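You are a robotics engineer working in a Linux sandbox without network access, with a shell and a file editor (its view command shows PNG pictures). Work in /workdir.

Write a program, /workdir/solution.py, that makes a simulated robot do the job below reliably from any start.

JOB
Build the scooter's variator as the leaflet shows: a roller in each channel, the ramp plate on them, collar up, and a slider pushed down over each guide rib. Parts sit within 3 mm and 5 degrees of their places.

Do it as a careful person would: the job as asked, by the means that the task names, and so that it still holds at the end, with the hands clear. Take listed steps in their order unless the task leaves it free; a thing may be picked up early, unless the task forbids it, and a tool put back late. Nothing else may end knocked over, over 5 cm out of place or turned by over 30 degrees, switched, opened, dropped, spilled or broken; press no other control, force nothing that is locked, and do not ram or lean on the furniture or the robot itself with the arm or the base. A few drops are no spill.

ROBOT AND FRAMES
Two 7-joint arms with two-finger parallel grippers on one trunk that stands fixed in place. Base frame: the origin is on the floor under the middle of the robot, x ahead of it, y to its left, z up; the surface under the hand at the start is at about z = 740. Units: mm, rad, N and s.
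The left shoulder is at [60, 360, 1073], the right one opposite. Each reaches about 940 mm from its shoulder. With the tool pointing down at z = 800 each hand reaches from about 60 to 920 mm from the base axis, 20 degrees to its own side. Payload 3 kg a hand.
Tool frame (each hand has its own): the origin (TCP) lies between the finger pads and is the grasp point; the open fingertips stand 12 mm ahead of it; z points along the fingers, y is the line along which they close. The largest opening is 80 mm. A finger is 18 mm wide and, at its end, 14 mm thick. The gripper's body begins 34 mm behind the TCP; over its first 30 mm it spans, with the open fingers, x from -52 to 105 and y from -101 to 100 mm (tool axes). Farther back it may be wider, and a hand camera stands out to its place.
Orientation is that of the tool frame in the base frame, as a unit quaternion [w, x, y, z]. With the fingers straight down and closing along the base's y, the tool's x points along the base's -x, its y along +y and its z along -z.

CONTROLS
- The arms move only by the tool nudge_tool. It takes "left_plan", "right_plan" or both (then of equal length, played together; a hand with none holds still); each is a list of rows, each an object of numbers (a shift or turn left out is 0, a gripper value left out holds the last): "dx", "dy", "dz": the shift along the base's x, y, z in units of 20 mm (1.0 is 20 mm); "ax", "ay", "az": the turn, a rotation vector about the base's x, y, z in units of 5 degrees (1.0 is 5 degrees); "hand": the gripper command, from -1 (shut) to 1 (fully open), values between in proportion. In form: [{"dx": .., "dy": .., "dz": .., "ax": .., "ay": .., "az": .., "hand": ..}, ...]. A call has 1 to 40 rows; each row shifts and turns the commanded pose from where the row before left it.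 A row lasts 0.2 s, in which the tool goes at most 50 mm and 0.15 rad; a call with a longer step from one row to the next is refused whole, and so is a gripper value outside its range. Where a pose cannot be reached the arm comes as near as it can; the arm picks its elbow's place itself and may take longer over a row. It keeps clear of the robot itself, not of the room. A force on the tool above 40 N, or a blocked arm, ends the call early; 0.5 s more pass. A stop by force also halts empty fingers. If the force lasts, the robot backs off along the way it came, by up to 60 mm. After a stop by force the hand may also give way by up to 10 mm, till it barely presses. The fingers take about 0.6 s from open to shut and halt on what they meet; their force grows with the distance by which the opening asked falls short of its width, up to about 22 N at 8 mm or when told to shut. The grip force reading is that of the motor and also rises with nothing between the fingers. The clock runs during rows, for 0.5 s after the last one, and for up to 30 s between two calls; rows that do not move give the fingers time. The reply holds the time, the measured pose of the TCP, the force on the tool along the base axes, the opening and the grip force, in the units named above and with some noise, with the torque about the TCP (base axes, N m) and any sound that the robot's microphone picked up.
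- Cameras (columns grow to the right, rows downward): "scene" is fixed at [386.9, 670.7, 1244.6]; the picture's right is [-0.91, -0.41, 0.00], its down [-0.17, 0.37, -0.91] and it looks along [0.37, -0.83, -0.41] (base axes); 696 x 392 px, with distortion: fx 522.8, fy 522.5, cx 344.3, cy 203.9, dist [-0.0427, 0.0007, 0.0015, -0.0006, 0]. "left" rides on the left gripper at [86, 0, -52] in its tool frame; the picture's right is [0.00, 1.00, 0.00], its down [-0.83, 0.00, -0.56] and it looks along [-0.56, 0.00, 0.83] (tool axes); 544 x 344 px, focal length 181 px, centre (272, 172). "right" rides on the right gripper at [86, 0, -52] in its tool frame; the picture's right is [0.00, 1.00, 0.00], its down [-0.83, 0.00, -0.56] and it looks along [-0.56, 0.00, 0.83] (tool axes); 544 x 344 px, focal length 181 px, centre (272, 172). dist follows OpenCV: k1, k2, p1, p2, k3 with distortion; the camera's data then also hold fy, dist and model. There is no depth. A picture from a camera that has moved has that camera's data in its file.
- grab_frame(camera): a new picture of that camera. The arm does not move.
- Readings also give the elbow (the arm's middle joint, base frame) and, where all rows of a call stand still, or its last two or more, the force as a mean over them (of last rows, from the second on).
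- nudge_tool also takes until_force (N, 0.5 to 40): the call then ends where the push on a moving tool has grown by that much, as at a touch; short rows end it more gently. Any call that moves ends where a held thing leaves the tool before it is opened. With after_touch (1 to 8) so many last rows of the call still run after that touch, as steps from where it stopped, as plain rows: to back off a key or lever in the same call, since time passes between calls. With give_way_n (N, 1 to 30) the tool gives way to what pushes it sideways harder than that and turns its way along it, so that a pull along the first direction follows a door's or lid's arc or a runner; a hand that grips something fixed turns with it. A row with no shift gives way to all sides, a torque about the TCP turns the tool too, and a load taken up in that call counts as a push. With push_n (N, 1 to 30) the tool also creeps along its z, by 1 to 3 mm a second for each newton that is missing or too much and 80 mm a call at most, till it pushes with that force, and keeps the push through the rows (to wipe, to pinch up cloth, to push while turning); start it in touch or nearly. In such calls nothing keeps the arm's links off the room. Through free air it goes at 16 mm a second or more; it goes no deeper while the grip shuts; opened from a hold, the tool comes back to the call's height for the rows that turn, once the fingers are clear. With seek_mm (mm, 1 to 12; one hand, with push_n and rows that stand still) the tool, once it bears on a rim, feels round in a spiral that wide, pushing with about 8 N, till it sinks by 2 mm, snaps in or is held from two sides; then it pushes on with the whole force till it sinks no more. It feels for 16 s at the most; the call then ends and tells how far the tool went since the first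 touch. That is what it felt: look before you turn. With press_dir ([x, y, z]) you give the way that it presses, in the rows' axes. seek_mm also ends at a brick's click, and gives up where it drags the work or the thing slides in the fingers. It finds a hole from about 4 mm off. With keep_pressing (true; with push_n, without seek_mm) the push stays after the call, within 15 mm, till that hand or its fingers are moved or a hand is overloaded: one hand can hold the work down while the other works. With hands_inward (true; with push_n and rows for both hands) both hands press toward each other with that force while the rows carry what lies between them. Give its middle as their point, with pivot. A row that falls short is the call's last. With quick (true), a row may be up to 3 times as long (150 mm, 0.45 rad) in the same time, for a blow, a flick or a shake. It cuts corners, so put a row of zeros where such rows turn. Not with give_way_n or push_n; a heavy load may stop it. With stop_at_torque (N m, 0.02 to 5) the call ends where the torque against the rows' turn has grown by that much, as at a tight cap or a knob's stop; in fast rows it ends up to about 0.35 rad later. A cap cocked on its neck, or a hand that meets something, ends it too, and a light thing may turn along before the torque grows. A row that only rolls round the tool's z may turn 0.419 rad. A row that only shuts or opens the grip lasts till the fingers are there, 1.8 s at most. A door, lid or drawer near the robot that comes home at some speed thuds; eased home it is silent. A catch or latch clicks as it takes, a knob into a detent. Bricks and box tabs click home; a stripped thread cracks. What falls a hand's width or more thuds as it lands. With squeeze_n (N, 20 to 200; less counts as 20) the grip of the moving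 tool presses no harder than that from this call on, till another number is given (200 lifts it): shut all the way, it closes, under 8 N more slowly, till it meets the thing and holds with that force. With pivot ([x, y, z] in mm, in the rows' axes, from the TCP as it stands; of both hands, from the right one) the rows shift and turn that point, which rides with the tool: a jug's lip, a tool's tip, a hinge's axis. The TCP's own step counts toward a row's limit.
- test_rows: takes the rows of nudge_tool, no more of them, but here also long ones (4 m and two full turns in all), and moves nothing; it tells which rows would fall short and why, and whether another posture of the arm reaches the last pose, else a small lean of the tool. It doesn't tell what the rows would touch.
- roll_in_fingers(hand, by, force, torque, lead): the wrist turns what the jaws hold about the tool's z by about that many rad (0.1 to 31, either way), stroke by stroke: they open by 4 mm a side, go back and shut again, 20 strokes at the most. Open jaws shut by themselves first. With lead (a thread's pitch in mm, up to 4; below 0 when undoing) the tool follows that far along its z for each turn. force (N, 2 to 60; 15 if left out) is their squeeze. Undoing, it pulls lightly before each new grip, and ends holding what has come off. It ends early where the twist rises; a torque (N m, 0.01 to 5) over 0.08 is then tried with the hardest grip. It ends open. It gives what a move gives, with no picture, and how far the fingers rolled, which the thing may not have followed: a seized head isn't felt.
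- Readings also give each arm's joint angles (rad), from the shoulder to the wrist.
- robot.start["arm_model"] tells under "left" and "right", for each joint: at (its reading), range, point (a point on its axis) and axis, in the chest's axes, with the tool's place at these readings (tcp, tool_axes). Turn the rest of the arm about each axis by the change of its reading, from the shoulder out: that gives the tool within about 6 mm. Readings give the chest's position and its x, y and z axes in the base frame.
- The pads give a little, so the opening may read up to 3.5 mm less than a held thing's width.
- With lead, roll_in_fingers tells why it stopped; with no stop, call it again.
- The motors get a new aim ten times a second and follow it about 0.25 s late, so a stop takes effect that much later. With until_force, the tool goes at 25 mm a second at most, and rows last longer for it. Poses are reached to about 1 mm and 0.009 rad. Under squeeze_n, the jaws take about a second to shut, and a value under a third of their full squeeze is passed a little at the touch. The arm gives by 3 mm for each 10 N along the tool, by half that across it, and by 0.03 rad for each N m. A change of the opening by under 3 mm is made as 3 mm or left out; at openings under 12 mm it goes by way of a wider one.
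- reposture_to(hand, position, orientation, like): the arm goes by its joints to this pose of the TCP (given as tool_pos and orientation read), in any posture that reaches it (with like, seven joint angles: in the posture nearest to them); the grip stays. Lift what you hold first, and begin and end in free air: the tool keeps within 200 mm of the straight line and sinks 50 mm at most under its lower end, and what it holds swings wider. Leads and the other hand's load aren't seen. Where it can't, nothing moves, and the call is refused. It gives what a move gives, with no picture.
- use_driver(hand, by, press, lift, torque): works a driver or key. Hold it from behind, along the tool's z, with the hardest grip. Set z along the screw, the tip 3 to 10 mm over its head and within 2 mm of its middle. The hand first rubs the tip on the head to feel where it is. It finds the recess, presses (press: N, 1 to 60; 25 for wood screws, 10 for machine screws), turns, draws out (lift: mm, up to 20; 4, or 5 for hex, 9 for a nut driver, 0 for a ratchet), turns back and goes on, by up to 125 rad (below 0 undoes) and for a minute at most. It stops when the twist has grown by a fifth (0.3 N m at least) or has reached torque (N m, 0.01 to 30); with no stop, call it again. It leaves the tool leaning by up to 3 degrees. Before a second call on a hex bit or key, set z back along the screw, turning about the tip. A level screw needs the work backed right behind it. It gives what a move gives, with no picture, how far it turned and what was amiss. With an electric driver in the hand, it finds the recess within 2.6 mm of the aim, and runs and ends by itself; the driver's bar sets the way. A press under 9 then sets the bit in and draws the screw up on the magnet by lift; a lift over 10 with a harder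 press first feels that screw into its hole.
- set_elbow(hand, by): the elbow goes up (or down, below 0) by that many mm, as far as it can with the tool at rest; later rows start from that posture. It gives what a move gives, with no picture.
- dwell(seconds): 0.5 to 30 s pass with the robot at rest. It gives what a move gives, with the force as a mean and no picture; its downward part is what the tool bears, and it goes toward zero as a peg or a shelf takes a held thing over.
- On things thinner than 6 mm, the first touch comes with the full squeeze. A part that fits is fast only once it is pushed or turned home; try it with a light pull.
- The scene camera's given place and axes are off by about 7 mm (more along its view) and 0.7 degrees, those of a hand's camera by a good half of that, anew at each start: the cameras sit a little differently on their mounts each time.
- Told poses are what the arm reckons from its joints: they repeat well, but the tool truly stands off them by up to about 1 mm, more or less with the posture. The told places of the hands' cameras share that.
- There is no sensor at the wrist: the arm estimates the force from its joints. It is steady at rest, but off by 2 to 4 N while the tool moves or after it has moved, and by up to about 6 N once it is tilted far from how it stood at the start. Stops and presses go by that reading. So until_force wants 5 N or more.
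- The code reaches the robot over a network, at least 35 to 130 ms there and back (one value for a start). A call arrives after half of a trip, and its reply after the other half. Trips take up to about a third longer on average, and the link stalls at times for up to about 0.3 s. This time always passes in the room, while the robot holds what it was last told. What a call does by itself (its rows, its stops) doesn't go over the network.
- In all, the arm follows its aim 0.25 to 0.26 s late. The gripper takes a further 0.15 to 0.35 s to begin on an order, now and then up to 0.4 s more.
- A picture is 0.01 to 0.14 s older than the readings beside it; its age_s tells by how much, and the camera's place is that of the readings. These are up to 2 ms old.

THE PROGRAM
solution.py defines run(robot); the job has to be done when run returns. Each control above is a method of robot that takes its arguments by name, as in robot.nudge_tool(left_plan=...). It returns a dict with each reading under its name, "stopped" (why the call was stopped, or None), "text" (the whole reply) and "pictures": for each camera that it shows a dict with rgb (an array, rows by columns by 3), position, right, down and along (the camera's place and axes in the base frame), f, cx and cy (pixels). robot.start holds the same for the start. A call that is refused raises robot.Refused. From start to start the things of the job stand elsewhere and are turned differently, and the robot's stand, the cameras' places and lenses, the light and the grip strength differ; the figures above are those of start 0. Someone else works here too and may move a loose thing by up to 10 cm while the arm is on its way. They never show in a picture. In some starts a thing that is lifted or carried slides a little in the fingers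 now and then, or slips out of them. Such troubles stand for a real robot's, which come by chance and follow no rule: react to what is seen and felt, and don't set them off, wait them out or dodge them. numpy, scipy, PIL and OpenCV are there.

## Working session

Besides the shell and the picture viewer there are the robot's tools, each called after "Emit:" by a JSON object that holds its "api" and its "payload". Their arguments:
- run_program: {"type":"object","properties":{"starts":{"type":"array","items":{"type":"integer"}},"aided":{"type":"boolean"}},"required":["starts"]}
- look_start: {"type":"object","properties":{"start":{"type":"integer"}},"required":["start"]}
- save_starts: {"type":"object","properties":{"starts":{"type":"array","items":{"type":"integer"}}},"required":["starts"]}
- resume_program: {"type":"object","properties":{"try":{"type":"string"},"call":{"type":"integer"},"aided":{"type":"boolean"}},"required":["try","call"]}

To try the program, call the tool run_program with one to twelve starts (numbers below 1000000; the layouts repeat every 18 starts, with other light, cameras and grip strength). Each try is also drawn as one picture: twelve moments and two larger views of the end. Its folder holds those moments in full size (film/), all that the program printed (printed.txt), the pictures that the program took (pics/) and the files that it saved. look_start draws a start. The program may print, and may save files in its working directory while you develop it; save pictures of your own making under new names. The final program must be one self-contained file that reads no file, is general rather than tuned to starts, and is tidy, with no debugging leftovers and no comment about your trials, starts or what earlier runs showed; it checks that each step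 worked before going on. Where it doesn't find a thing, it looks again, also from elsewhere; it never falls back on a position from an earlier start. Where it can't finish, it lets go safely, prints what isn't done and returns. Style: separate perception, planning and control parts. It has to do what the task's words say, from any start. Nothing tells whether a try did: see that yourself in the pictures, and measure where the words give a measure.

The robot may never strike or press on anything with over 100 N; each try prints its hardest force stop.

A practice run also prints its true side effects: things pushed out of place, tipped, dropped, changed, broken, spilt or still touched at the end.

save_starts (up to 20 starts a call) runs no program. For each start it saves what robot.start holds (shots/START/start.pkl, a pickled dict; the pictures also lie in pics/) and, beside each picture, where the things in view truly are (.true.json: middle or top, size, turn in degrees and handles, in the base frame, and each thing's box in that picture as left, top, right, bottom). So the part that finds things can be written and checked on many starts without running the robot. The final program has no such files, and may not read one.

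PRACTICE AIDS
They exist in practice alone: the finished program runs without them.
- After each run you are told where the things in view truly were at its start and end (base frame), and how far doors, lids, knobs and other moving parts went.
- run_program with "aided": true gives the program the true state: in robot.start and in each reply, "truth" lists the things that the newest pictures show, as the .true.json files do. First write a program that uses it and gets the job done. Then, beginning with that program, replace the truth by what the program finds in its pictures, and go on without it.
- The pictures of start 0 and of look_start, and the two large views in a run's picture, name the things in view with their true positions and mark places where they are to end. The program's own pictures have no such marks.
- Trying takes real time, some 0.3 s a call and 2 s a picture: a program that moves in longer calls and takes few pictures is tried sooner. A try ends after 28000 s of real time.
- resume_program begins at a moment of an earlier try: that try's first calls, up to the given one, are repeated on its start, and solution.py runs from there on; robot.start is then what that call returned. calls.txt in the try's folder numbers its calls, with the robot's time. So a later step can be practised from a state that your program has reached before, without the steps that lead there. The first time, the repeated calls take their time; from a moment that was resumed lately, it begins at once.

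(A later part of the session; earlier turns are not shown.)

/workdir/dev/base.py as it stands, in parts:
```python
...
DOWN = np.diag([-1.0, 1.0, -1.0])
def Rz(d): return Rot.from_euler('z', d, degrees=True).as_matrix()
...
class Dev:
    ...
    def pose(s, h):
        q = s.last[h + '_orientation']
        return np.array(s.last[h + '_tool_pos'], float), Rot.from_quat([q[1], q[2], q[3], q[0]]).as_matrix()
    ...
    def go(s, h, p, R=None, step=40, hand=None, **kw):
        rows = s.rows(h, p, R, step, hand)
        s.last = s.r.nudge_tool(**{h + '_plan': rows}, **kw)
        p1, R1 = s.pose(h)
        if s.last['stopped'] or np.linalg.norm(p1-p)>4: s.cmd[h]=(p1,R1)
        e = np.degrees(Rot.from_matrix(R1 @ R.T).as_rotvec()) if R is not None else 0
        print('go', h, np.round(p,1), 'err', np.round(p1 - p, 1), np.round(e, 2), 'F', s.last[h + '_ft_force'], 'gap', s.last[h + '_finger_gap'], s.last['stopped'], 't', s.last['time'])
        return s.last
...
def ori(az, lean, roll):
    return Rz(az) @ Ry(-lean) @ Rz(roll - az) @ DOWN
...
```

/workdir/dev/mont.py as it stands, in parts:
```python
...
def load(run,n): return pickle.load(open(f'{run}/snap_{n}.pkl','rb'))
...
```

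View /workdir/start0/pics/000_scene.png

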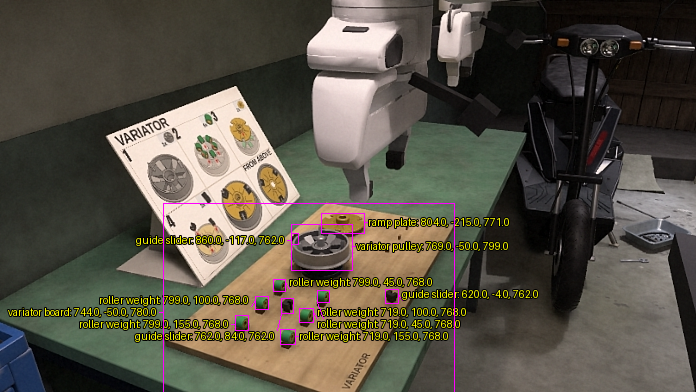

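```bash
cd /workdir; cat solution.py | tail -30; cat dev/t.py dev/mont.py; cat shots/0/pics/000_scene.true.json | head -c 2500; ls runs/005_start0 runs/005_start0/pics; python3 -c "
import pickle
s=pickle.load(open('shots/0/start.pkl','rb'))
print(s.keys()); print(s['arm_model'])
"
```

```text
    if name: return d.snap(h, name)
def run(robot):
    d = Dev(robot)
    h='right'
    d.go('right',[600,-250,1050],ori(0,0,-90))
    RL=Rx(-90)@Rz(90)@DOWN   # z -> -y
    print(RL.round(2))
    d.go('left',[600,150,960],Rz(90)@DOWN)
    d.go('left',[600,50,930],RL,hand=20)
    def both(n):
        p=d.snap('right',n); p['other']=d.pose('left'); p['ogap']=d.last['left_finger_gap']; pickle.dump(p,open(f'snap_{n}.pkl','wb'))
    camat(d,h,[600,-20,1010],ori(0,0,-90))
    camat(d,h,[600,40,1000],ori(0,0,-90)); both('x')
    camat(d,h,[600,-100,1050],ori(0,0,-90))
    R=ori(90,34,90)
    d.go(h,[600,-200,1050],ori(0,0,0))
    d.go(h,[600,-150,1050],ori(0,0,90))
    camat(d,h,[600,-110,1000],ori(90,20,90)); both('a')
    d.go(h,[600,-200,1050],ori(0,0,0))
    d.go(h,[600,-200,1050],ori(0,0,-90))
    d.go('left',[600,50,930],Rx(-90)@DOWN)
    camat(d,h,[600,40,1000],ori(0,0,-90)); both('y')
    camat(d,h,[600,0,1170],ori(0,0,-90))
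    camat(d,h,[570,70,1170],ori(0,0,0)); both('b')
    d.go(h,[600,-250,1100],ori(0,0,0))
    d.go('left',[650,150,900],DOWN)
    d.go('left',[650,150,810],DOWN)
    for g in (80,40,20,8,0):
        d.grip('left',g); d.snap('left',f'g{g}')
    d.go('left',[600,250,1000],DOWN)
from lib import *
import time
print(NOMINAL_MOUNT.round(3))
t=time.time()
V=[oldview('004_start0',f'p{i}') for i in range(14)]
mr,s=calibrate_mount(V[:3]); print(desc(inverse(NOMINAL_MOUNT)@mr),s,time.time()-t)
for v in V:
    v.mount=mr; t=time.time()
    f=fit_shape(PULLEY,shift(769,-50,754)@turn('z',180),[v],(3,3,3,.5,.5,3)); print(desc(f.pose),round(f.support,2),round(time.time()-t,2))
L=[oldview('002_start0',n) for n in ('p1','p5','s2','r1','a')]
ml,s=calibrate_mount(L); print(desc(inverse(NOMINAL_MOUNT)@ml),s)
for v in L: v.mount=ml
g=oldview('005_start0','g80',ml); r=L[3]
ims=[]
for v,c in ((g,(719,155,768)),(g,(719,100,768)),(r,(719,100,768)),(r,(719,155,768))):
    f=fit_shape(ROLLER,shift(*c)@turn('z',90),[v],(2,2,.5,FIXED,FIXED,3)); print(desc(f.pose),round(f.support,2))
    ims.append(show(v,[(ROLLER,f.pose)],size=400))
ims.append(ortho(g,[712,155,768],20,10,U=(0,1,0),V=(0,0,-1)))
ims.append(ortho(r,[719,145.5,768],20,10,U=(1,0,0),V=(0,0,-1)))
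q=oldview('004_start0','q7',mr); q6=oldview('004_start0','q6',mr)
ims.append(show(q,[],[100,100,440,260],size=800)[:,:400]);ims.append(show(q,[],[100,100,440,260],size=800)[:,400:])
mont(ims,4,'../pics/a.png')
import sys,pickle,cv2,numpy as np
def load(run,n): return pickle.load(open(f'{run}/snap_{n}.pkl','rb'))
def mont(ims,cols,out='pics/a.png'):
    h=max(i.shape[0] for i in ims); w=max(i.shape[1] for i in ims)
    ims=[cv2.copyMakeBorder(i,0,h-i.shape[0],0,w-i.shape[1],0) for i in ims]
    while len(ims)%cols: ims.append(np.zeros_like(ims[0]))
    cv2.imwrite(out,np.vstack([np.hstack(ims[r:r+cols]) for r in range(0,len(ims),cols)]))
def crop(p,box,s,gamma=1.0,label=None):
    im=p['rgb'][:,:,::-1]
    if box is not None: im=im[box[1]:box[3],box[0]:box[2]]
    im=(255*(im/255.)**gamma).astype(np.uint8)
    im=cv2.resize(im,None,fx=s,fy=s,interpolation=cv2.INTER_CUBIC)
    if label: cv2.putText(im,label,(5,20),0,0.7,(0,255,255),2)
    return im
if __name__=='__main__':
    run=sys.argv[1]; s=float(sys.argv[2]); cols=int(sys.argv[3])
    mont([crop(load(run,n),None,s,0.8,n) for n in sys.argv[4:]],cols)
{"time_s": 0.0, "things": [{"name": "roller weight", "centre": [799.0, 155.0, 768.0], "size": [18.0, 18.0, 14.0], "yaw": -90.0, "tilt": 90, "foot_top_z": [759.0, 777.0], "box": [235, 315, 248, 330]}, {"name": "roller weight", "centre": [799.0, 100.0, 768.0], "size": [18.0, 18.0, 14.0], "yaw": -90.0, "tilt": 90, "foot_top_z": [759.0, 777.0], "box": [255, 296, 268, 309]}, {"name": "roller weight", "centre": [799.0, 45.0, 768.0], "size": [18.0, 18.0, 14.0], "yaw": -90.0, "tilt": 90, "foot_top_z": [759.0, 777.0], "box": [273, 279, 285, 291]}, {"name": "roller weight", "centre": [719.0, 155.0, 768.0], "size": [18.0, 18.0, 14.0], "yaw": -90.0, "tilt": 90, "foot_top_z": [759.0,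 777.0], "box": [280, 329, 295, 344]}, {"name": "roller weight", "centre": [719.0, 100.0, 768.0], "size": [18.0, 18.0, 14.0], "yaw": -90.0, "tilt": 90, "foot_top_z": [759.0, 777.0], "box": [299, 308, 313, 322]}, {"name": "roller weight", "centre": [719.0, 45.0, 768.0], "size": [18.0, 18.0, 14.0], "yaw": -90.0, "tilt": 90, "foot_top_z": [759.0, 777.0], "box": [317, 290, 329, 302]}, {"name": "ramp plate", "centre": [804.0, -215.0, 771.0], "size": [90.0, 89.0, 15.0], "yaw": -50.0, "tilt": 0, "foot_top_z": [764.0, 779.0], "box": [321, 213, 364, 233]}, {"name": "guide slider", "centre": [762.0, 84.0, 762.0], "size": [12.0, 17.0, 17.0], "yaw": 179.0, "tilt": 0, "foot_top_z": [754.0, 771.0], "box": [281, 298, 293, 313]}, {"name": "guide slider", "centre": [860.0, -117.0, 762.0], "size": [12.0, 17.0, 17.0], "yaw": 4.0, "tilt": 0, "foot_top_z": [754.0, 771.0], "box": [291, 233, 298, 244]}, {"name": "guide slider", "centre": [620.0, -4.0, 762.0], "size": [12.0, 17.0, 17.0], "yaw": -111.0, "tilt": 0, "foot_top_z": [754.0, 771.0], "box": [385, 289, 398, 303]}, {"name": "variator pulley", "centre": [769.0, -50.0, 799.0], "size": [108.0, 108.0, 45.0], "yaw": -90.0, "tilt": 0, "foot_top_z": [776.0, 821.0], "box": [291, 224, 352, 270]}, {"name": "variator board", "centre": [744.0, -50.0, 780.0], "size": [540.0, 300.0, 80.0], "yaw": -90.0, "tilt": 0, "foot_top_z": [740.0, 820.0], "box": [163, 203, 454, 408]}]}runs/005_start0:
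calls.txt
film
film.png
pics
printed.txt
snap_a.pkl
snap_b.pkl
snap_g0.pkl
snap_g20.pkl
snap_g40.pkl
snap_g8.pkl
snap_g80.pkl
snap_x.pkl
snap_y.pkl
solution.py

runs/005_start0/pics:
000_left.json
000_left.png
000_right.json
000_right.png
000_scene.json
000_scene.png
009_right.json
009_right.png
017_right.json
017_right.png
025_right.json
025_right.png
030_right.json
030_right.png
037_left.json
037_left.png
041_left.json
041_left.png
044_left.json
044_left.png
048_left.json
048_left.png
051_left.json
051_left.png
dict_keys(['stopped', 'text', 'time', 'left_tool_pos', 'left_orientation', 'left_ft_force', 'left_wrist_torque', 'left_finger_gap', 'left_finger_force', 'left_joint angles', 'left_elbow', 'right_tool_pos', 'right_orientation', 'right_ft_force', 'right_wrist_torque', 'right_finger_gap', 'right_finger_force', 'right_joint angles', 'right_elbow', 'chest position', 'chest axes', 'pictures', 'arm_model'])
{'left': {'at': [0.19879, -0.06685, 0.08535, 2.17067, 0.00646, 1.03725, 0.281], 'range': [[-2.86234, 2.86234], [-1.72788, 1.72788], [-2.86234, 2.86234], [0.10472, 3.03687], [-2.86234, 2.86234], [-0.57596, 3.12414], [-3.64774, 2.07694]], 'point': [[60.0, 360.0, 0.0], [60.0, 360.0, 0.0], [39.3, 364.2, 315.3], [118.3, 341.1, 320.8], [476.2, 237.4, 196.7], [476.2, 237.4, 196.7], [560.8, 213.1, 89.7]], 'axis': [[0.0, 0.0, -1.0], [0.1974, 0.9803, 0.0], [0.0656, -0.0132, -0.9978], [0.28, 0.96, 0.0057], [-0.8276, 0.2384, 0.5083], [0.2769, 0.9609, 0.0001], [-0.0004, 0.0, 1.0]], 'slides': [False, False, False, False, False, False, False], 'tcp': [560.9, 213.1, -10.3], 'tool_axes': [[-1.0, -0.0004, -0.0004], [-0.0004, 1.0, 0.0], [0.0004, 0.0, -1.0]]}, 'right': {'at': [0.09687, -0.01623, 0.04747, 2.08096, 0.00087, 1.07722, 0.14347], 'range': [[-2.86234, 2.86234], [-1.72788, 1.72788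], [-2.86234, 2.86234], [0.10472, 3.03687], [-2.86234, 2.86234], [-0.57596, 3.12414], [-3.64774, 2.07694]], 'point': [[60.0, -360.0, 0.0], [60.0, -360.0, 0.0], [54.9, -360.5, 316.0], [136.5, -348.6, 317.3], [509.8, -294.5, 207.9], [509.8, -294.5, 207.9], [596.9, -281.9, 100.8]], 'axis': [[0.0, 0.0, 1.0], [-0.0967, 0.9953, 0.0], [-0.0161, -0.0016, 0.9999], [-0.1437, 0.9896, -0.0008], [0.8714, 0.1262, -0.4741], [-0.1434, 0.9897, -0.0001], [-0.0004, -0.0001, -1.0]], 'slides': [False, False, False, False, False, False, False], 'tcp': [596.9, -281.9, 0.8], 'tool_axes': [[-1.0, -0.0003, 0.0004], [-0.0003, 1.0, -0.0001], [-0.0004, -0.0001, -1.0]]}}
```

```bash
cd /workdir; cat > dev/e5.py <<'EOF'
def run(robot):
    d = Dev(robot)
    rng=np.random.default_rng(0)
    h='left'
    d.go('right',[450,-330,1050],DOWN)
    def rel(steps,still=2):
        rows=[dict(dx=s[0]/20,dy=s[1]/20,dz=s[2]/20) for s in steps]+[{}]*still
        d.last=robot.nudge_tool(left_plan=rows)
    for k in range(8):
        p=np.array([740+rng.uniform(-30,10),rng.uniform(-20,100),850]); R=ori(0,0,0)
        R=Rz(rng.uniform(-100,60))@DOWN
        d.last=robot.nudge_tool(left_plan=d.rows(h,p+[0,0,50],R)+d.rows(h,p,R,step=15)+[{}]*2)
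        def err(): 
            q,Q=d.pose(h); return np.round(q-p,1).tolist()
        out=[err()]
        if k%2==0:
            pts=[np.array([a*np.cos(i*np.pi*0.75),a*np.sin(i*np.pi*.75),0]) for i,a in enumerate((2,1.8,1.6,1.4,1.2,1,.8,.6,.4,.2,0))]
            rel(np.diff([np.zeros(3)]+pts,axis=0)); out.append(('dith',err()))
        tot=np.zeros(3)
        for i in range(4):
            e=-np.array(err()); tot+=e; rel([e]); out.append(err())
        d.last=robot.dwell(seconds=2); out.append(('dw',err()))
        rel([[0,0,-2]]*4); p[2]-=8; out.append(('dn',err()))
        rel([[0,0,-2]]*4); p[2]-=8; out.append(('dn',err()))
        d.cmd[h]=(p+tot,R)
        print(out,np.round(np.degrees(Rot.from_matrix(d.pose(h)[1]@R.T).as_rotvec()),2))
    print(d.last['text'])
EOF
cat dev/base.py dev/e5.py > solution.py
```

```text
(no output)
```

Emit:
{"api": "run_program", "payload": {"starts": [0], "aided": true}}

```text
start 0: the program ran to its end; ended at 136 s after 69 calls; force stops 0; side effects: none; picture: runs/006_start0/film.png
truly, at the start (base frame, mm): roller weight middle [799.0, 155.0, 768.0], turned -90.0 degrees; roller weight middle [799.0, 100.0, 768.0], turned -90.0 degrees; roller weight middle [799.0, 45.0, 768.0], turned -90.0 degrees; roller weight middle [719.0, 155.0, 768.0], turned -90.0 degrees; roller weight middle [719.0, 100.0, 768.0], turned -90.0 degrees; roller weight middle [719.0, 45.0, 768.0], turned -90.0 degrees; ramp plate middle [804.0, -215.0, 771.0], turned -50.0 degrees; guide slider middle [762.0, 84.0, 762.0], turned 179.0 degrees; guide slider middle [860.0, -117.0, 762.0], turned 4.0 degrees; guide slider middle [620.0, -4.0, 762.0], turned -111.0 degrees; variator pulley middle [769.0, -50.0, 799.0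], turned -90.0 degrees; variator board middle [744.0, -50.0, 780.0], turned -90.0 degrees
truly, at the end (base frame, mm): roller weight middle [799.0, 155.0, 768.0], turned -90.0 degrees; roller weight middle [799.0, 100.0, 768.0], turned -90.0 degrees; roller weight middle [799.0, 45.0, 768.0], turned -90.0 degrees; roller weight middle [719.0, 155.0, 768.0], turned -90.0 degrees; roller weight middle [719.0, 100.0, 768.0], turned -90.0 degrees; roller weight middle [719.0, 45.0, 768.0], turned -90.0 degrees; ramp plate middle [804.0, -215.0, 771.0], turned -50.0 degrees; guide slider middle [762.0, 84.0, 762.0], turned 179.0 degrees; guide slider middle [620.0, -4.0, 762.0], turned -111.0 degrees; variator pulley middle [769.0, -50.0, 799.0], turned -90.0 degrees; variator board middle [744.0, -50.0, 780.0], turned -90.0 degrees; variator leaflet middle [1055.0, -129.0, 873.0], turned -85.0 degrees
, -0.2], ('dith', [-0.8, 0.4, 0.0]), [0.5, 0.8, 0.1], [-0.2, -0.5, 0.0], [-0.2, -0.5, 0.0], [0.4, 0.7, 0.0], ('dw', [0.4, 0.7, 0.0]), ('dn', [0.3, 0.7, 0.0]), ('dn', [0.6, 0.9, 0.0])] [-0.32  0.01 -0.12]
[[-0.2, 0.0, 0.6], [0.2, -1.1, -0.2], [1.0, 0.3, 0.0], [-0.5, 0.7, -0.2], [-0.2, -0.1, 0.7], ('dw', [-0.2, 0.0, 0.8]), ('dn', [0.0, -0.3, 0.5]), ('dn', [0.0, -0.4, 0.5])] [ 0.41 -0.08  0.12]
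[[0.4, -0.5, 0.4], ('dith', [0.2, -0.6, 0.8]), [-0.3, 0.2, -0.1], [-0.3, 0.2, -0.1], [0.1, -0.9, -0.2], [0.5, 0.4, -0.2], ('dw', [0.5, 0.4, -0.3]), ('dn', [0.8, 0.4, 0.5]), ('dn', [0.4, 0.4, 0.5])] [ 0.1  -0.13  0.16]
[[0.7, 0.2, -0.2], [-0.3, -0.2, 1.0], [0.5, 0.1, -0.4], [-0.2, -0.4, -0.1], [-0.3, -0.4, -0.2], ('dw', [-0.3, -0.4, -0.2]), ('dn', [-0.4, -0.0, 0.4]), ('dn', [-0.3, 0.1, 0.7])] [-0.09 -0.07  0.07]
[[0.0, -0.2, -0.1], ('dith', [0.0, -0.7, 0.0]), [-0.4, 0.2, 0.0], [-0.4, 0.2, -0.1], [0.9, -0.3, -0.2], [-0.4, 0.2, -0.3], ('dw', [-0.4, 0.3, -0.4]), ('dn', [-0.2, 0.3, 0.1]), ('dn', [0.0, -0.1, 0.0])] [-0.11 -0.02 -0.19]
[[-0.0, 0.2, -0.4], [0.4, -0.8, -0.4], [-0.3, 0.3, 0.0], [-0.3, 0.3, 0.1], [-0.1, -0.5, -0.2], ('dw', [-0.1, -0.5, -0.1]), ('dn', [0.2, -0.3, 0.3]), ('dn', [0.4, -0.5, 0.1])] [ 0.23 -0.03 -0.07]
[[0.0, 0.1, -0.9], ('dith', [0.1, -0.6, -1.3]), [-0.4, 0.5, -0.1], [0.0, -0.6, 0.8], [0.5, -0.1, -0.6], [-0.1, 1.0, 0.5], ('dw', [-0.1, 1.0, 0.4]), ('dn', [-0.1, 0.6, 0.6]), ('dn', [0.0, 0.6, 0.4])] [-0.01 -0.16  0.04]
[[0.0, 0.0, -1.7], [-0.2, 0.3, 0.4], [-0.2, 0.3, 0.4], [0.2, -0.8, -0.8], [-0.4, 0.1, 0.3], ('dw', [-0.4, 0.1, 0.3]), ('dn', [0.0, 0.1, -0.2]), ('dn', [-0.2, -0.1, 0.6])] [-0.12  0.11  0.12]
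time: 135.5
left_tool_pos: [714.8, 60.4, 834.6]
left_orientation: [-0.001, -0.032, 0.999, -0.001]
left_ft_force: [-0.1, 1.6, -1.3]
left_mean force: [-0.05, 1.63, -1.36]
left_wrist_torque: [-0.15, -0.04, 0.2]
left_finger_gap: 79.9
left_finger_force: 0.1
left_joint angles: [0.426, 0.819, 0.003, 1.461, 0.0, 0.864, 0.492]
left_elbow: [321.0, 241.0, 1229.0]
right_tool_pos: [450.1, -330.0, 1049.9]
right_orientation: [0.0, 0.0, 1.0, 0.0]
right_ft_force: [-1.4, -0.1, 0.9]
right_mean force: [-1.35, -0.06, 0.94]
right_wrist_torque: [0.0, -0.29, -0.02]
right_finger_gap: 79.9
right_finger_force: 0.0
right_joint angles: [0.07, -0.456, 0.007, 2.592, 0.003, 1.005, 0.073]
right_elbow: [-5.1, -364.1, 1393.0]
left joints allow a turn about the tool's z of: [4.538, -1.92]
chest position: [0.1, 0.0, 1072.9]
chest axes: [[1.0, 0.0, 0.0], [0.0, 1.0, 0.0], [0.0, 0.0, 1.0]]
```

```bash
cd /workdir; cat > dev/e6.py <<'EOF'
def run(robot):
    d = Dev(robot)
    h='left'
    d.go('right',[450,-330,1050],DOWN)
    def rel(steps,still=1):
        rows=[dict(dx=s[0]/20,dy=s[1]/20,dz=s[2]/20) for s in steps]+[{}]*still
        d.last=robot.nudge_tool(left_plan=rows)
    p=np.array([740.,0,850]); R=DOWN
    d.go(h,p,R)
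    for ax,n,st in ((1,12,.25),(1,12,-.25),(0,10,.25),(2,8,-.5),(1,8,.02)):
        for i in range(n):
            e=np.zeros(3); e[ax]=st; rel([e]); p=p+e
            print(np.round(p-[740,0,850],2),np.round(d.pose(h)[0]-[740,0,850],1),d.last['left_joint angles'])
EOF
cat dev/base.py dev/e6.py > solution.py
```

```text
(no output)
```

Emit:
{"api": "run_program", "payload": {"starts": [0], "aided": true}}

```text
start 0: the program ran to its end; ended at 55 s after 52 calls; force stops 0; side effects: none; picture: runs/007_start0/film.png
truly, at the start (base frame, mm): roller weight middle [799.0, 155.0, 768.0], turned -90.0 degrees; roller weight middle [799.0, 100.0, 768.0], turned -90.0 degrees; roller weight middle [799.0, 45.0, 768.0], turned -90.0 degrees; roller weight middle [719.0, 155.0, 768.0], turned -90.0 degrees; roller weight middle [719.0, 100.0, 768.0], turned -90.0 degrees; roller weight middle [719.0, 45.0, 768.0], turned -90.0 degrees; ramp plate middle [804.0, -215.0, 771.0], turned -50.0 degrees; guide slider middle [762.0, 84.0, 762.0], turned 179.0 degrees; guide slider middle [860.0, -117.0, 762.0], turned 4.0 degrees; guide slider middle [620.0, -4.0, 762.0], turned -111.0 degrees; variator pulley middle [769.0, -50.0, 799.0], turned -90.0 degrees; variator board middle [744.0, -50.0, 780.0], turned -90.0 degrees
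truly, at the end (base frame, mm): roller weight middle [799.0, 155.0, 768.0], turned -90.0 degrees; roller weight middle [799.0, 100.0, 768.0], turned -90.0 degrees; roller weight middle [799.0, 45.0, 768.0], turned -90.0 degrees; roller weight middle [719.0, 155.0, 768.0], turned -90.0 degrees; roller weight middle [719.0, 100.0, 768.0], turned -90.0 degrees; roller weight middle [719.0, 45.0, 768.0], turned -90.0 degrees; ramp plate middle [804.0, -215.0, 771.0], turned -50.0 degrees; guide slider middle [762.0, 84.0, 762.0], turned 179.0 degrees; guide slider middle [620.0, -4.0, 762.0], turned -111.0 degrees; variator pulley middle [769.0, -50.0, 799.0], turned -90.0 degrees; variator board middle [744.0, -50.0, 780.0], turned -90.0 degrees; variator leaflet middle [1055.0, -129.0, 873.0], turned -85.0 degrees
1.121, -0.11, 1.042, 0.534]
[0.   0.75 0.  ] [0.1 0.4 0.1] [0.415, 0.984, 0.113, 1.121, -0.11, 1.042, 0.534]
[0.  0.5 0. ] [0.1 0.4 0.2] [0.415, 0.984, 0.113, 1.121, -0.11, 1.042, 0.534]
[0.   0.25 0.  ] [0.1 0.4 0.1] [0.415, 0.984, 0.113, 1.121, -0.11, 1.042, 0.534]
[0. 0. 0.] [0.1 0.4 0.1] [0.415, 0.984, 0.113, 1.121, -0.11, 1.042, 0.534]
[0.25 0.   0.  ] [0.1 0.4 0.2] [0.415, 0.984, 0.113, 1.121, -0.11, 1.042, 0.534]
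[0.5 0.  0. ] [ 0.5 -0.6  0. ] [0.415, 0.988, 0.113, 1.114, -0.11, 1.045, 0.536]
[0.75 0.   0.  ] [ 0.5 -0.6  0.1] [0.415, 0.988, 0.113, 1.114, -0.11, 1.045, 0.536]
[1. 0. 0.] [ 0.5 -0.6  0.1] [0.415, 0.988, 0.113, 1.114, -0.11, 1.045, 0.536]
[1.25 0.   0.  ] [ 0.5 -0.6  0.1] [0.415, 0.988, 0.113, 1.114, -0.11, 1.045, 0.536]
[1.5 0.  0. ] [ 1.4 -0.1  0.3] [0.415, 0.99, 0.113, 1.108, -0.11, 1.047, 0.534]
[1.75 0.   0.  ] [ 1.4 -0.1  0.4] [0.415, 0.99, 0.113, 1.108, -0.11, 1.047, 0.534]
[2. 0. 0.] [ 1.4 -0.1  0.4] [0.415, 0.99, 0.113, 1.108, -0.11, 1.047, 0.534]
[2.25 0.   0.  ] [ 1.4 -0.1  0.4] [0.415, 0.99, 0.113, 1.108, -0.11, 1.047, 0.534]
[2.5 0.  0. ] [ 1.4 -0.1  0.4] [0.415, 0.99, 0.113, 1.108, -0.11, 1.047, 0.534]
[ 2.5  0.  -0.5] [ 1.4 -0.1  0.4] [0.415, 0.99, 0.113, 1.108, -0.11, 1.047, 0.534]
[ 2.5  0.  -1. ] [ 1.9 -0.3 -0.9] [0.415, 0.995, 0.113, 1.103, -0.11, 1.049, 0.534]
[ 2.5  0.  -1.5] [ 2.  -0.2 -0.8] [0.415, 0.995, 0.113, 1.103, -0.11, 1.049, 0.534]
[ 2.5  0.  -2. ] [ 1.8 -0.  -1.9] [0.415, 0.997, 0.113, 1.103, -0.11, 1.047, 0.534]
[ 2.5  0.  -2.5] [ 1.8 -0.1 -1.7] [0.415, 0.997, 0.113, 1.103, -0.11, 1.047, 0.534]
[ 2.5  0.  -3. ] [ 1.8 -0.1 -2.8] [0.415, 0.998, 0.113, 1.103, -0.11, 1.045, 0.534]
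[ 2.5  0.  -3.5] [ 1.8 -0.2 -2.6] [0.415, 0.998, 0.113, 1.103, -0.11, 1.045, 0.534]
[ 2.5  0.  -4. ] [ 2.  -0.2 -3.9] [0.415, 1.0, 0.113, 1.103, -0.11, 1.044, 0.534]
[ 2.5   0.02 -4.  ] [ 2.  -0.2 -3.7] [0.415, 1.0, 0.113, 1.103, -0.11, 1.044, 0.534]
[ 2.5   0.04 -4.  ] [ 2.  -0.2 -3.8] [0.415, 1.0, 0.113, 1.103, -0.11, 1.044, 0.534]
[ 2.5   0.06 -4.  ] [ 2.  -0.2 -3.8] [0.415, 1.0, 0.113, 1.103, -0.11, 1.044, 0.534]
[ 2.5   0.08 -4.  ] [ 2.  -0.2 -3.8] [0.415, 1.0, 0.113, 1.103, -0.11, 1.044, 0.534]
[ 2.5  0.1 -4. ] [ 2.  -0.2 -3.8] [0.415, 1.0, 0.113, 1.103, -0.11, 1.044, 0.534]
[ 2.5   0.12 -4.  ] [ 2.  -0.2 -3.8] [0.415, 1.0, 0.113, 1.103, -0.11, 1.044, 0.534]
[ 2.5   0.14 -4.  ] [ 2.  -0.2 -3.8] [0.415, 1.0, 0.113, 1.103, -0.11, 1.044, 0.534]
[ 2.5   0.16 -4.  ] [ 2.  -0.2 -3.8] [0.415, 1.0, 0.113, 1.103, -0.11, 1.044, 0.534]
```

```bash
cd /workdir; cat runs/007_start0/printed.txt
```

```text
go right [ 450 -330 1050] err [ 0.2  0.4 -0.2] [ 0.11 -0.23  0.  ] F [0.1, -0.7, 2.2] gap 79.9 None t 1.4
go left [740.   0. 850.] err [0.1 0.6 1.3] [0. 0. 0.] F [0.8, -1.4, -1.5] gap 79.9 None t 4.5
[0.   0.25 0.  ] [0.1 0.3 0.3] [0.415, 0.984, 0.113, 1.121, -0.11, 1.042, 0.534]
[0.  0.5 0. ] [0.1 0.3 0.4] [0.415, 0.984, 0.115, 1.121, -0.11, 1.042, 0.534]
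[0.   0.75 0.  ] [0.1 0.3 0.3] [0.415, 0.984, 0.115, 1.121, -0.11, 1.042, 0.534]
[0. 1. 0.] [0.1 0.3 0.3] [0.415, 0.984, 0.115, 1.121, -0.11, 1.042, 0.534]
[0.   1.25 0.  ] [0.1 0.3 0.3] [0.415, 0.984, 0.115, 1.121, -0.11, 1.042, 0.534]
[0.  1.5 0. ] [0.1 0.3 0.3] [0.415, 0.984, 0.115, 1.121, -0.11, 1.042, 0.534]
[0.   1.75 0.  ] [-0.3  1.4  0.3] [0.414, 0.979, 0.115, 1.127, -0.11, 1.04, 0.534]
[0. 2. 0.] [-0.4  1.3  0.3] [0.414, 0.979, 0.115, 1.127, -0.11, 1.04, 0.534]
[0.   2.25 0.  ] [-0.4  1.4  0.3] [0.414, 0.979, 0.115, 1.127, -0.11, 1.04, 0.534]
[0.  2.5 0. ] [-0.4  1.3  0.3] [0.414, 0.979, 0.115, 1.127, -0.11, 1.04, 0.534]
[0.   2.75 0.  ] [-0.4  1.3  0.3] [0.414, 0.979, 0.115, 1.127, -0.11, 1.04, 0.534]
[0. 3. 0.] [0.1 2.7 0.3] [0.412, 0.979, 0.113, 1.129, -0.11, 1.038, 0.532]
[0.   2.75 0.  ] [0.1 2.7 0.3] [0.412, 0.979, 0.113, 1.129, -0.11, 1.038, 0.532]
[0.  2.5 0. ] [-0.3  1.2  0.2] [0.414, 0.979, 0.113, 1.127, -0.11, 1.04, 0.534]
[0.   2.25 0.  ] [-0.3  1.2  0.3] [0.414, 0.979, 0.113, 1.127, -0.11, 1.04, 0.534]
[0. 2. 0.] [-0.3  1.3  0.3] [0.414, 0.979, 0.113, 1.127, -0.11, 1.04, 0.534]
[0.   1.75 0.  ] [-0.3  1.2  0.3] [0.414, 0.979, 0.113, 1.127, -0.11, 1.04, 0.534]
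[0.  1.5 0. ] [-0.3  1.3  0.3] [0.414, 0.979, 0.113, 1.127, -0.11, 1.04, 0.534]
[0.   1.25 0.  ] [0.1 0.3 0.2] [0.415, 0.984, 0.113, 1.121, -0.11, 1.044, 0.534]
[0. 1. 0.] [0.1 0.4 0.1] [0.415, 0.984, 0.113, 1.121, -0.11, 1.042, 0.534]
[0.   0.75 0.  ] [0.1 0.4 0.1] [0.415, 0.984, 0.113, 1.121, -0.11, 1.042, 0.534]
[0.  0.5 0. ] [0.1 0.4 0.2] [0.415, 0.984, 0.113, 1.121, -0.11, 1.042, 0.534]
[0.   0.25 0.  ] [0.1 0.4 0.1] [0.415, 0.984, 0.113, 1.121, -0.11, 1.042, 0.534]
[0. 0. 0.] [0.1 0.4 0.1] [0.415, 0.984, 0.113, 1.121, -0.11, 1.042, 0.534]
[0.25 0.   0.  ] [0.1 0.4 0.2] [0.415, 0.984, 0.113, 1.121, -0.11, 1.042, 0.534]
[0.5 0.  0. ] [ 0.5 -0.6  0. ] [0.415, 0.988, 0.113, 1.114, -0.11, 1.045, 0.536]
[0.75 0.   0.  ] [ 0.5 -0.6  0.1] [0.415, 0.988, 0.113, 1.114, -0.11, 1.045, 0.536]
[1. 0. 0.] [ 0.5 -0.6  0.1] [0.415, 0.988, 0.113, 1.114, -0.11, 1.045, 0.536]
[1.25 0.   0.  ] [ 0.5 -0.6  0.1] [0.415, 0.988, 0.113, 1.114, -0.11, 1.045, 0.536]
[1.5 0.  0. ] [ 1.4 -0.1  0.3] [0.415, 0.99, 0.113, 1.108, -0.11, 1.047, 0.534]
[1.75 0.   0.  ] [ 1.4 -0.1  0.4] [0.415, 0.99, 0.113, 1.108, -0.11, 1.047, 0.534]
[2. 0. 0.] [ 1.4 -0.1  0.4] [0.415, 0.99, 0.113, 1.108, -0.11, 1.047, 0.534]
[2.25 0.   0.  ] [ 1.4 -0.1  0.4] [0.415, 0.99, 0.113, 1.108, -0.11, 1.047, 0.534]
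[2.5 0.  0. ] [ 1.4 -0.1  0.4] [0.415, 0.99, 0.113, 1.108, -0.11, 1.047, 0.534]
[ 2.5  0.  -0.5] [ 1.4 -0.1  0.4] [0.415, 0.99, 0.113, 1.108, -0.11, 1.047, 0.534]
[ 2.5  0.  -1. ] [ 1.9 -0.3 -0.9] [0.415, 0.995, 0.113, 1.103, -0.11, 1.049, 0.534]
[ 2.5  0.  -1.5] [ 2.  -0.2 -0.8] [0.415, 0.995, 0.113, 1.103, -0.11, 1.049, 0.534]
[ 2.5  0.  -2. ] [ 1.8 -0.  -1.9] [0.415, 0.997, 0.113, 1.103, -0.11, 1.047, 0.534]
[ 2.5  0.  -2.5] [ 1.8 -0.1 -1.7] [0.415, 0.997, 0.113, 1.103, -0.11, 1.047, 0.534]
[ 2.5  0.  -3. ] [ 1.8 -0.1 -2.8] [0.415, 0.998, 0.113, 1.103, -0.11, 1.045, 0.534]
[ 2.5  0.  -3.5] [ 1.8 -0.2 -2.6] [0.415, 0.998, 0.113, 1.103, -0.11, 1.045, 0.534]
[ 2.5  0.  -4. ] [ 2.  -0.2 -3.9] [0.415, 1.0, 0.113, 1.103, -0.11, 1.044, 0.534]
[ 2.5   0.02 -4.  ] [ 2.  -0.2 -3.7] [0.415, 1.0, 0.113, 1.103, -0.11, 1.044, 0.534]
[ 2.5   0.04 -4.  ] [ 2.  -0.2 -3.8] [0.415, 1.0, 0.113, 1.103, -0.11, 1.044, 0.534]
[ 2.5   0.06 -4.  ] [ 2.  -0.2 -3.8] [0.415, 1.0, 0.113, 1.103, -0.11, 1.044, 0.534]
[ 2.5   0.08 -4.  ] [ 2.  -0.2 -3.8] [0.415, 1.0, 0.113, 1.103, -0.11, 1.044, 0.534]
[ 2.5  0.1 -4. ] [ 2.  -0.2 -3.8] [0.415, 1.0, 0.113, 1.103, -0.11, 1.044, 0.534]
[ 2.5   0.12 -4.  ] [ 2.  -0.2 -3.8] [0.415, 1.0, 0.113, 1.103, -0.11, 1.044, 0.534]
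[ 2.5   0.14 -4.  ] [ 2.  -0.2 -3.8] [0.415, 1.0, 0.113, 1.103, -0.11, 1.044, 0.534]
[ 2.5   0.16 -4.  ] [ 2.  -0.2 -3.8] [0.415, 1.0, 0.113, 1.103, -0.11, 1.044, 0.534]
```

```bash
cd /workdir; python3 - <<'EOF'
import json,glob,pickle
for s in range(18):
    T={}
    for f in glob.glob(f'shots/{s}/pics/*.true.json'):
        for t in json.load(open(f))['things']:
            T[(t['name'],tuple(t['centre']))]=t
    st=pickle.load(open(f'shots/{s}/start.pkl','rb'))
    print(s,st['chest position'],[ (t['name'][9:],t['centre'],t['size'],t['yaw'],t.get('tilt'),t['foot_top_z']) for t in T.values() if 'leaf' in t['name']], {t['name'] for t in T.values()}-{'roller weight','guide slider','ramp plate','variator pulley','variator board','variator leaflet'})
EOF
python3 - <<'EOF'
import cv2,numpy as np
ims=[cv2.resize(cv2.imread(f'/workdir/shots/{s}/pics/000_scene.png'),(464,261)) for s in range(18)]
cv2.imwrite('/workdir/pics/a.png',np.vstack([np.hstack(ims[i:i+3]) for i in range(0,18,3)]))
EOF
```

```text
0 [0.1, 0.0, 1072.9] [] set()
1 [-0.0, -0.0, 1072.9] [] set()
2 [-0.0, 0.1, 1073.1] [] set()
3 [-0.1, -0.2, 1072.8] [] set()
4 [-0.1, -0.0, 1073.1] [] set()
5 [-0.1, 0.2, 1072.9] [] set()
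6 [0.2, -0.2, 1072.9] [] set()
7 [-0.1, 0.1, 1073.1] [] set()
8 [0.0, 0.1, 1072.9] [] set()
9 [-0.1, 0.2, 1072.9] [] set()
10 [-0.1, 0.1, 1073.2] [] set()
11 [0.0, -0.1, 1073.1] [] set()
12 [0.1, -0.0, 1073.1] [] set()
13 [-0.1, 0.1, 1073.1] [] set()
14 [0.1, -0.1, 1073.1] [] set()
15 [0.2, -0.1, 1073.1] [] set()
16 [0.0, 0.1, 1072.9] [] set()
17 [-0.0, 0.0, 1073.1] [] set()
```

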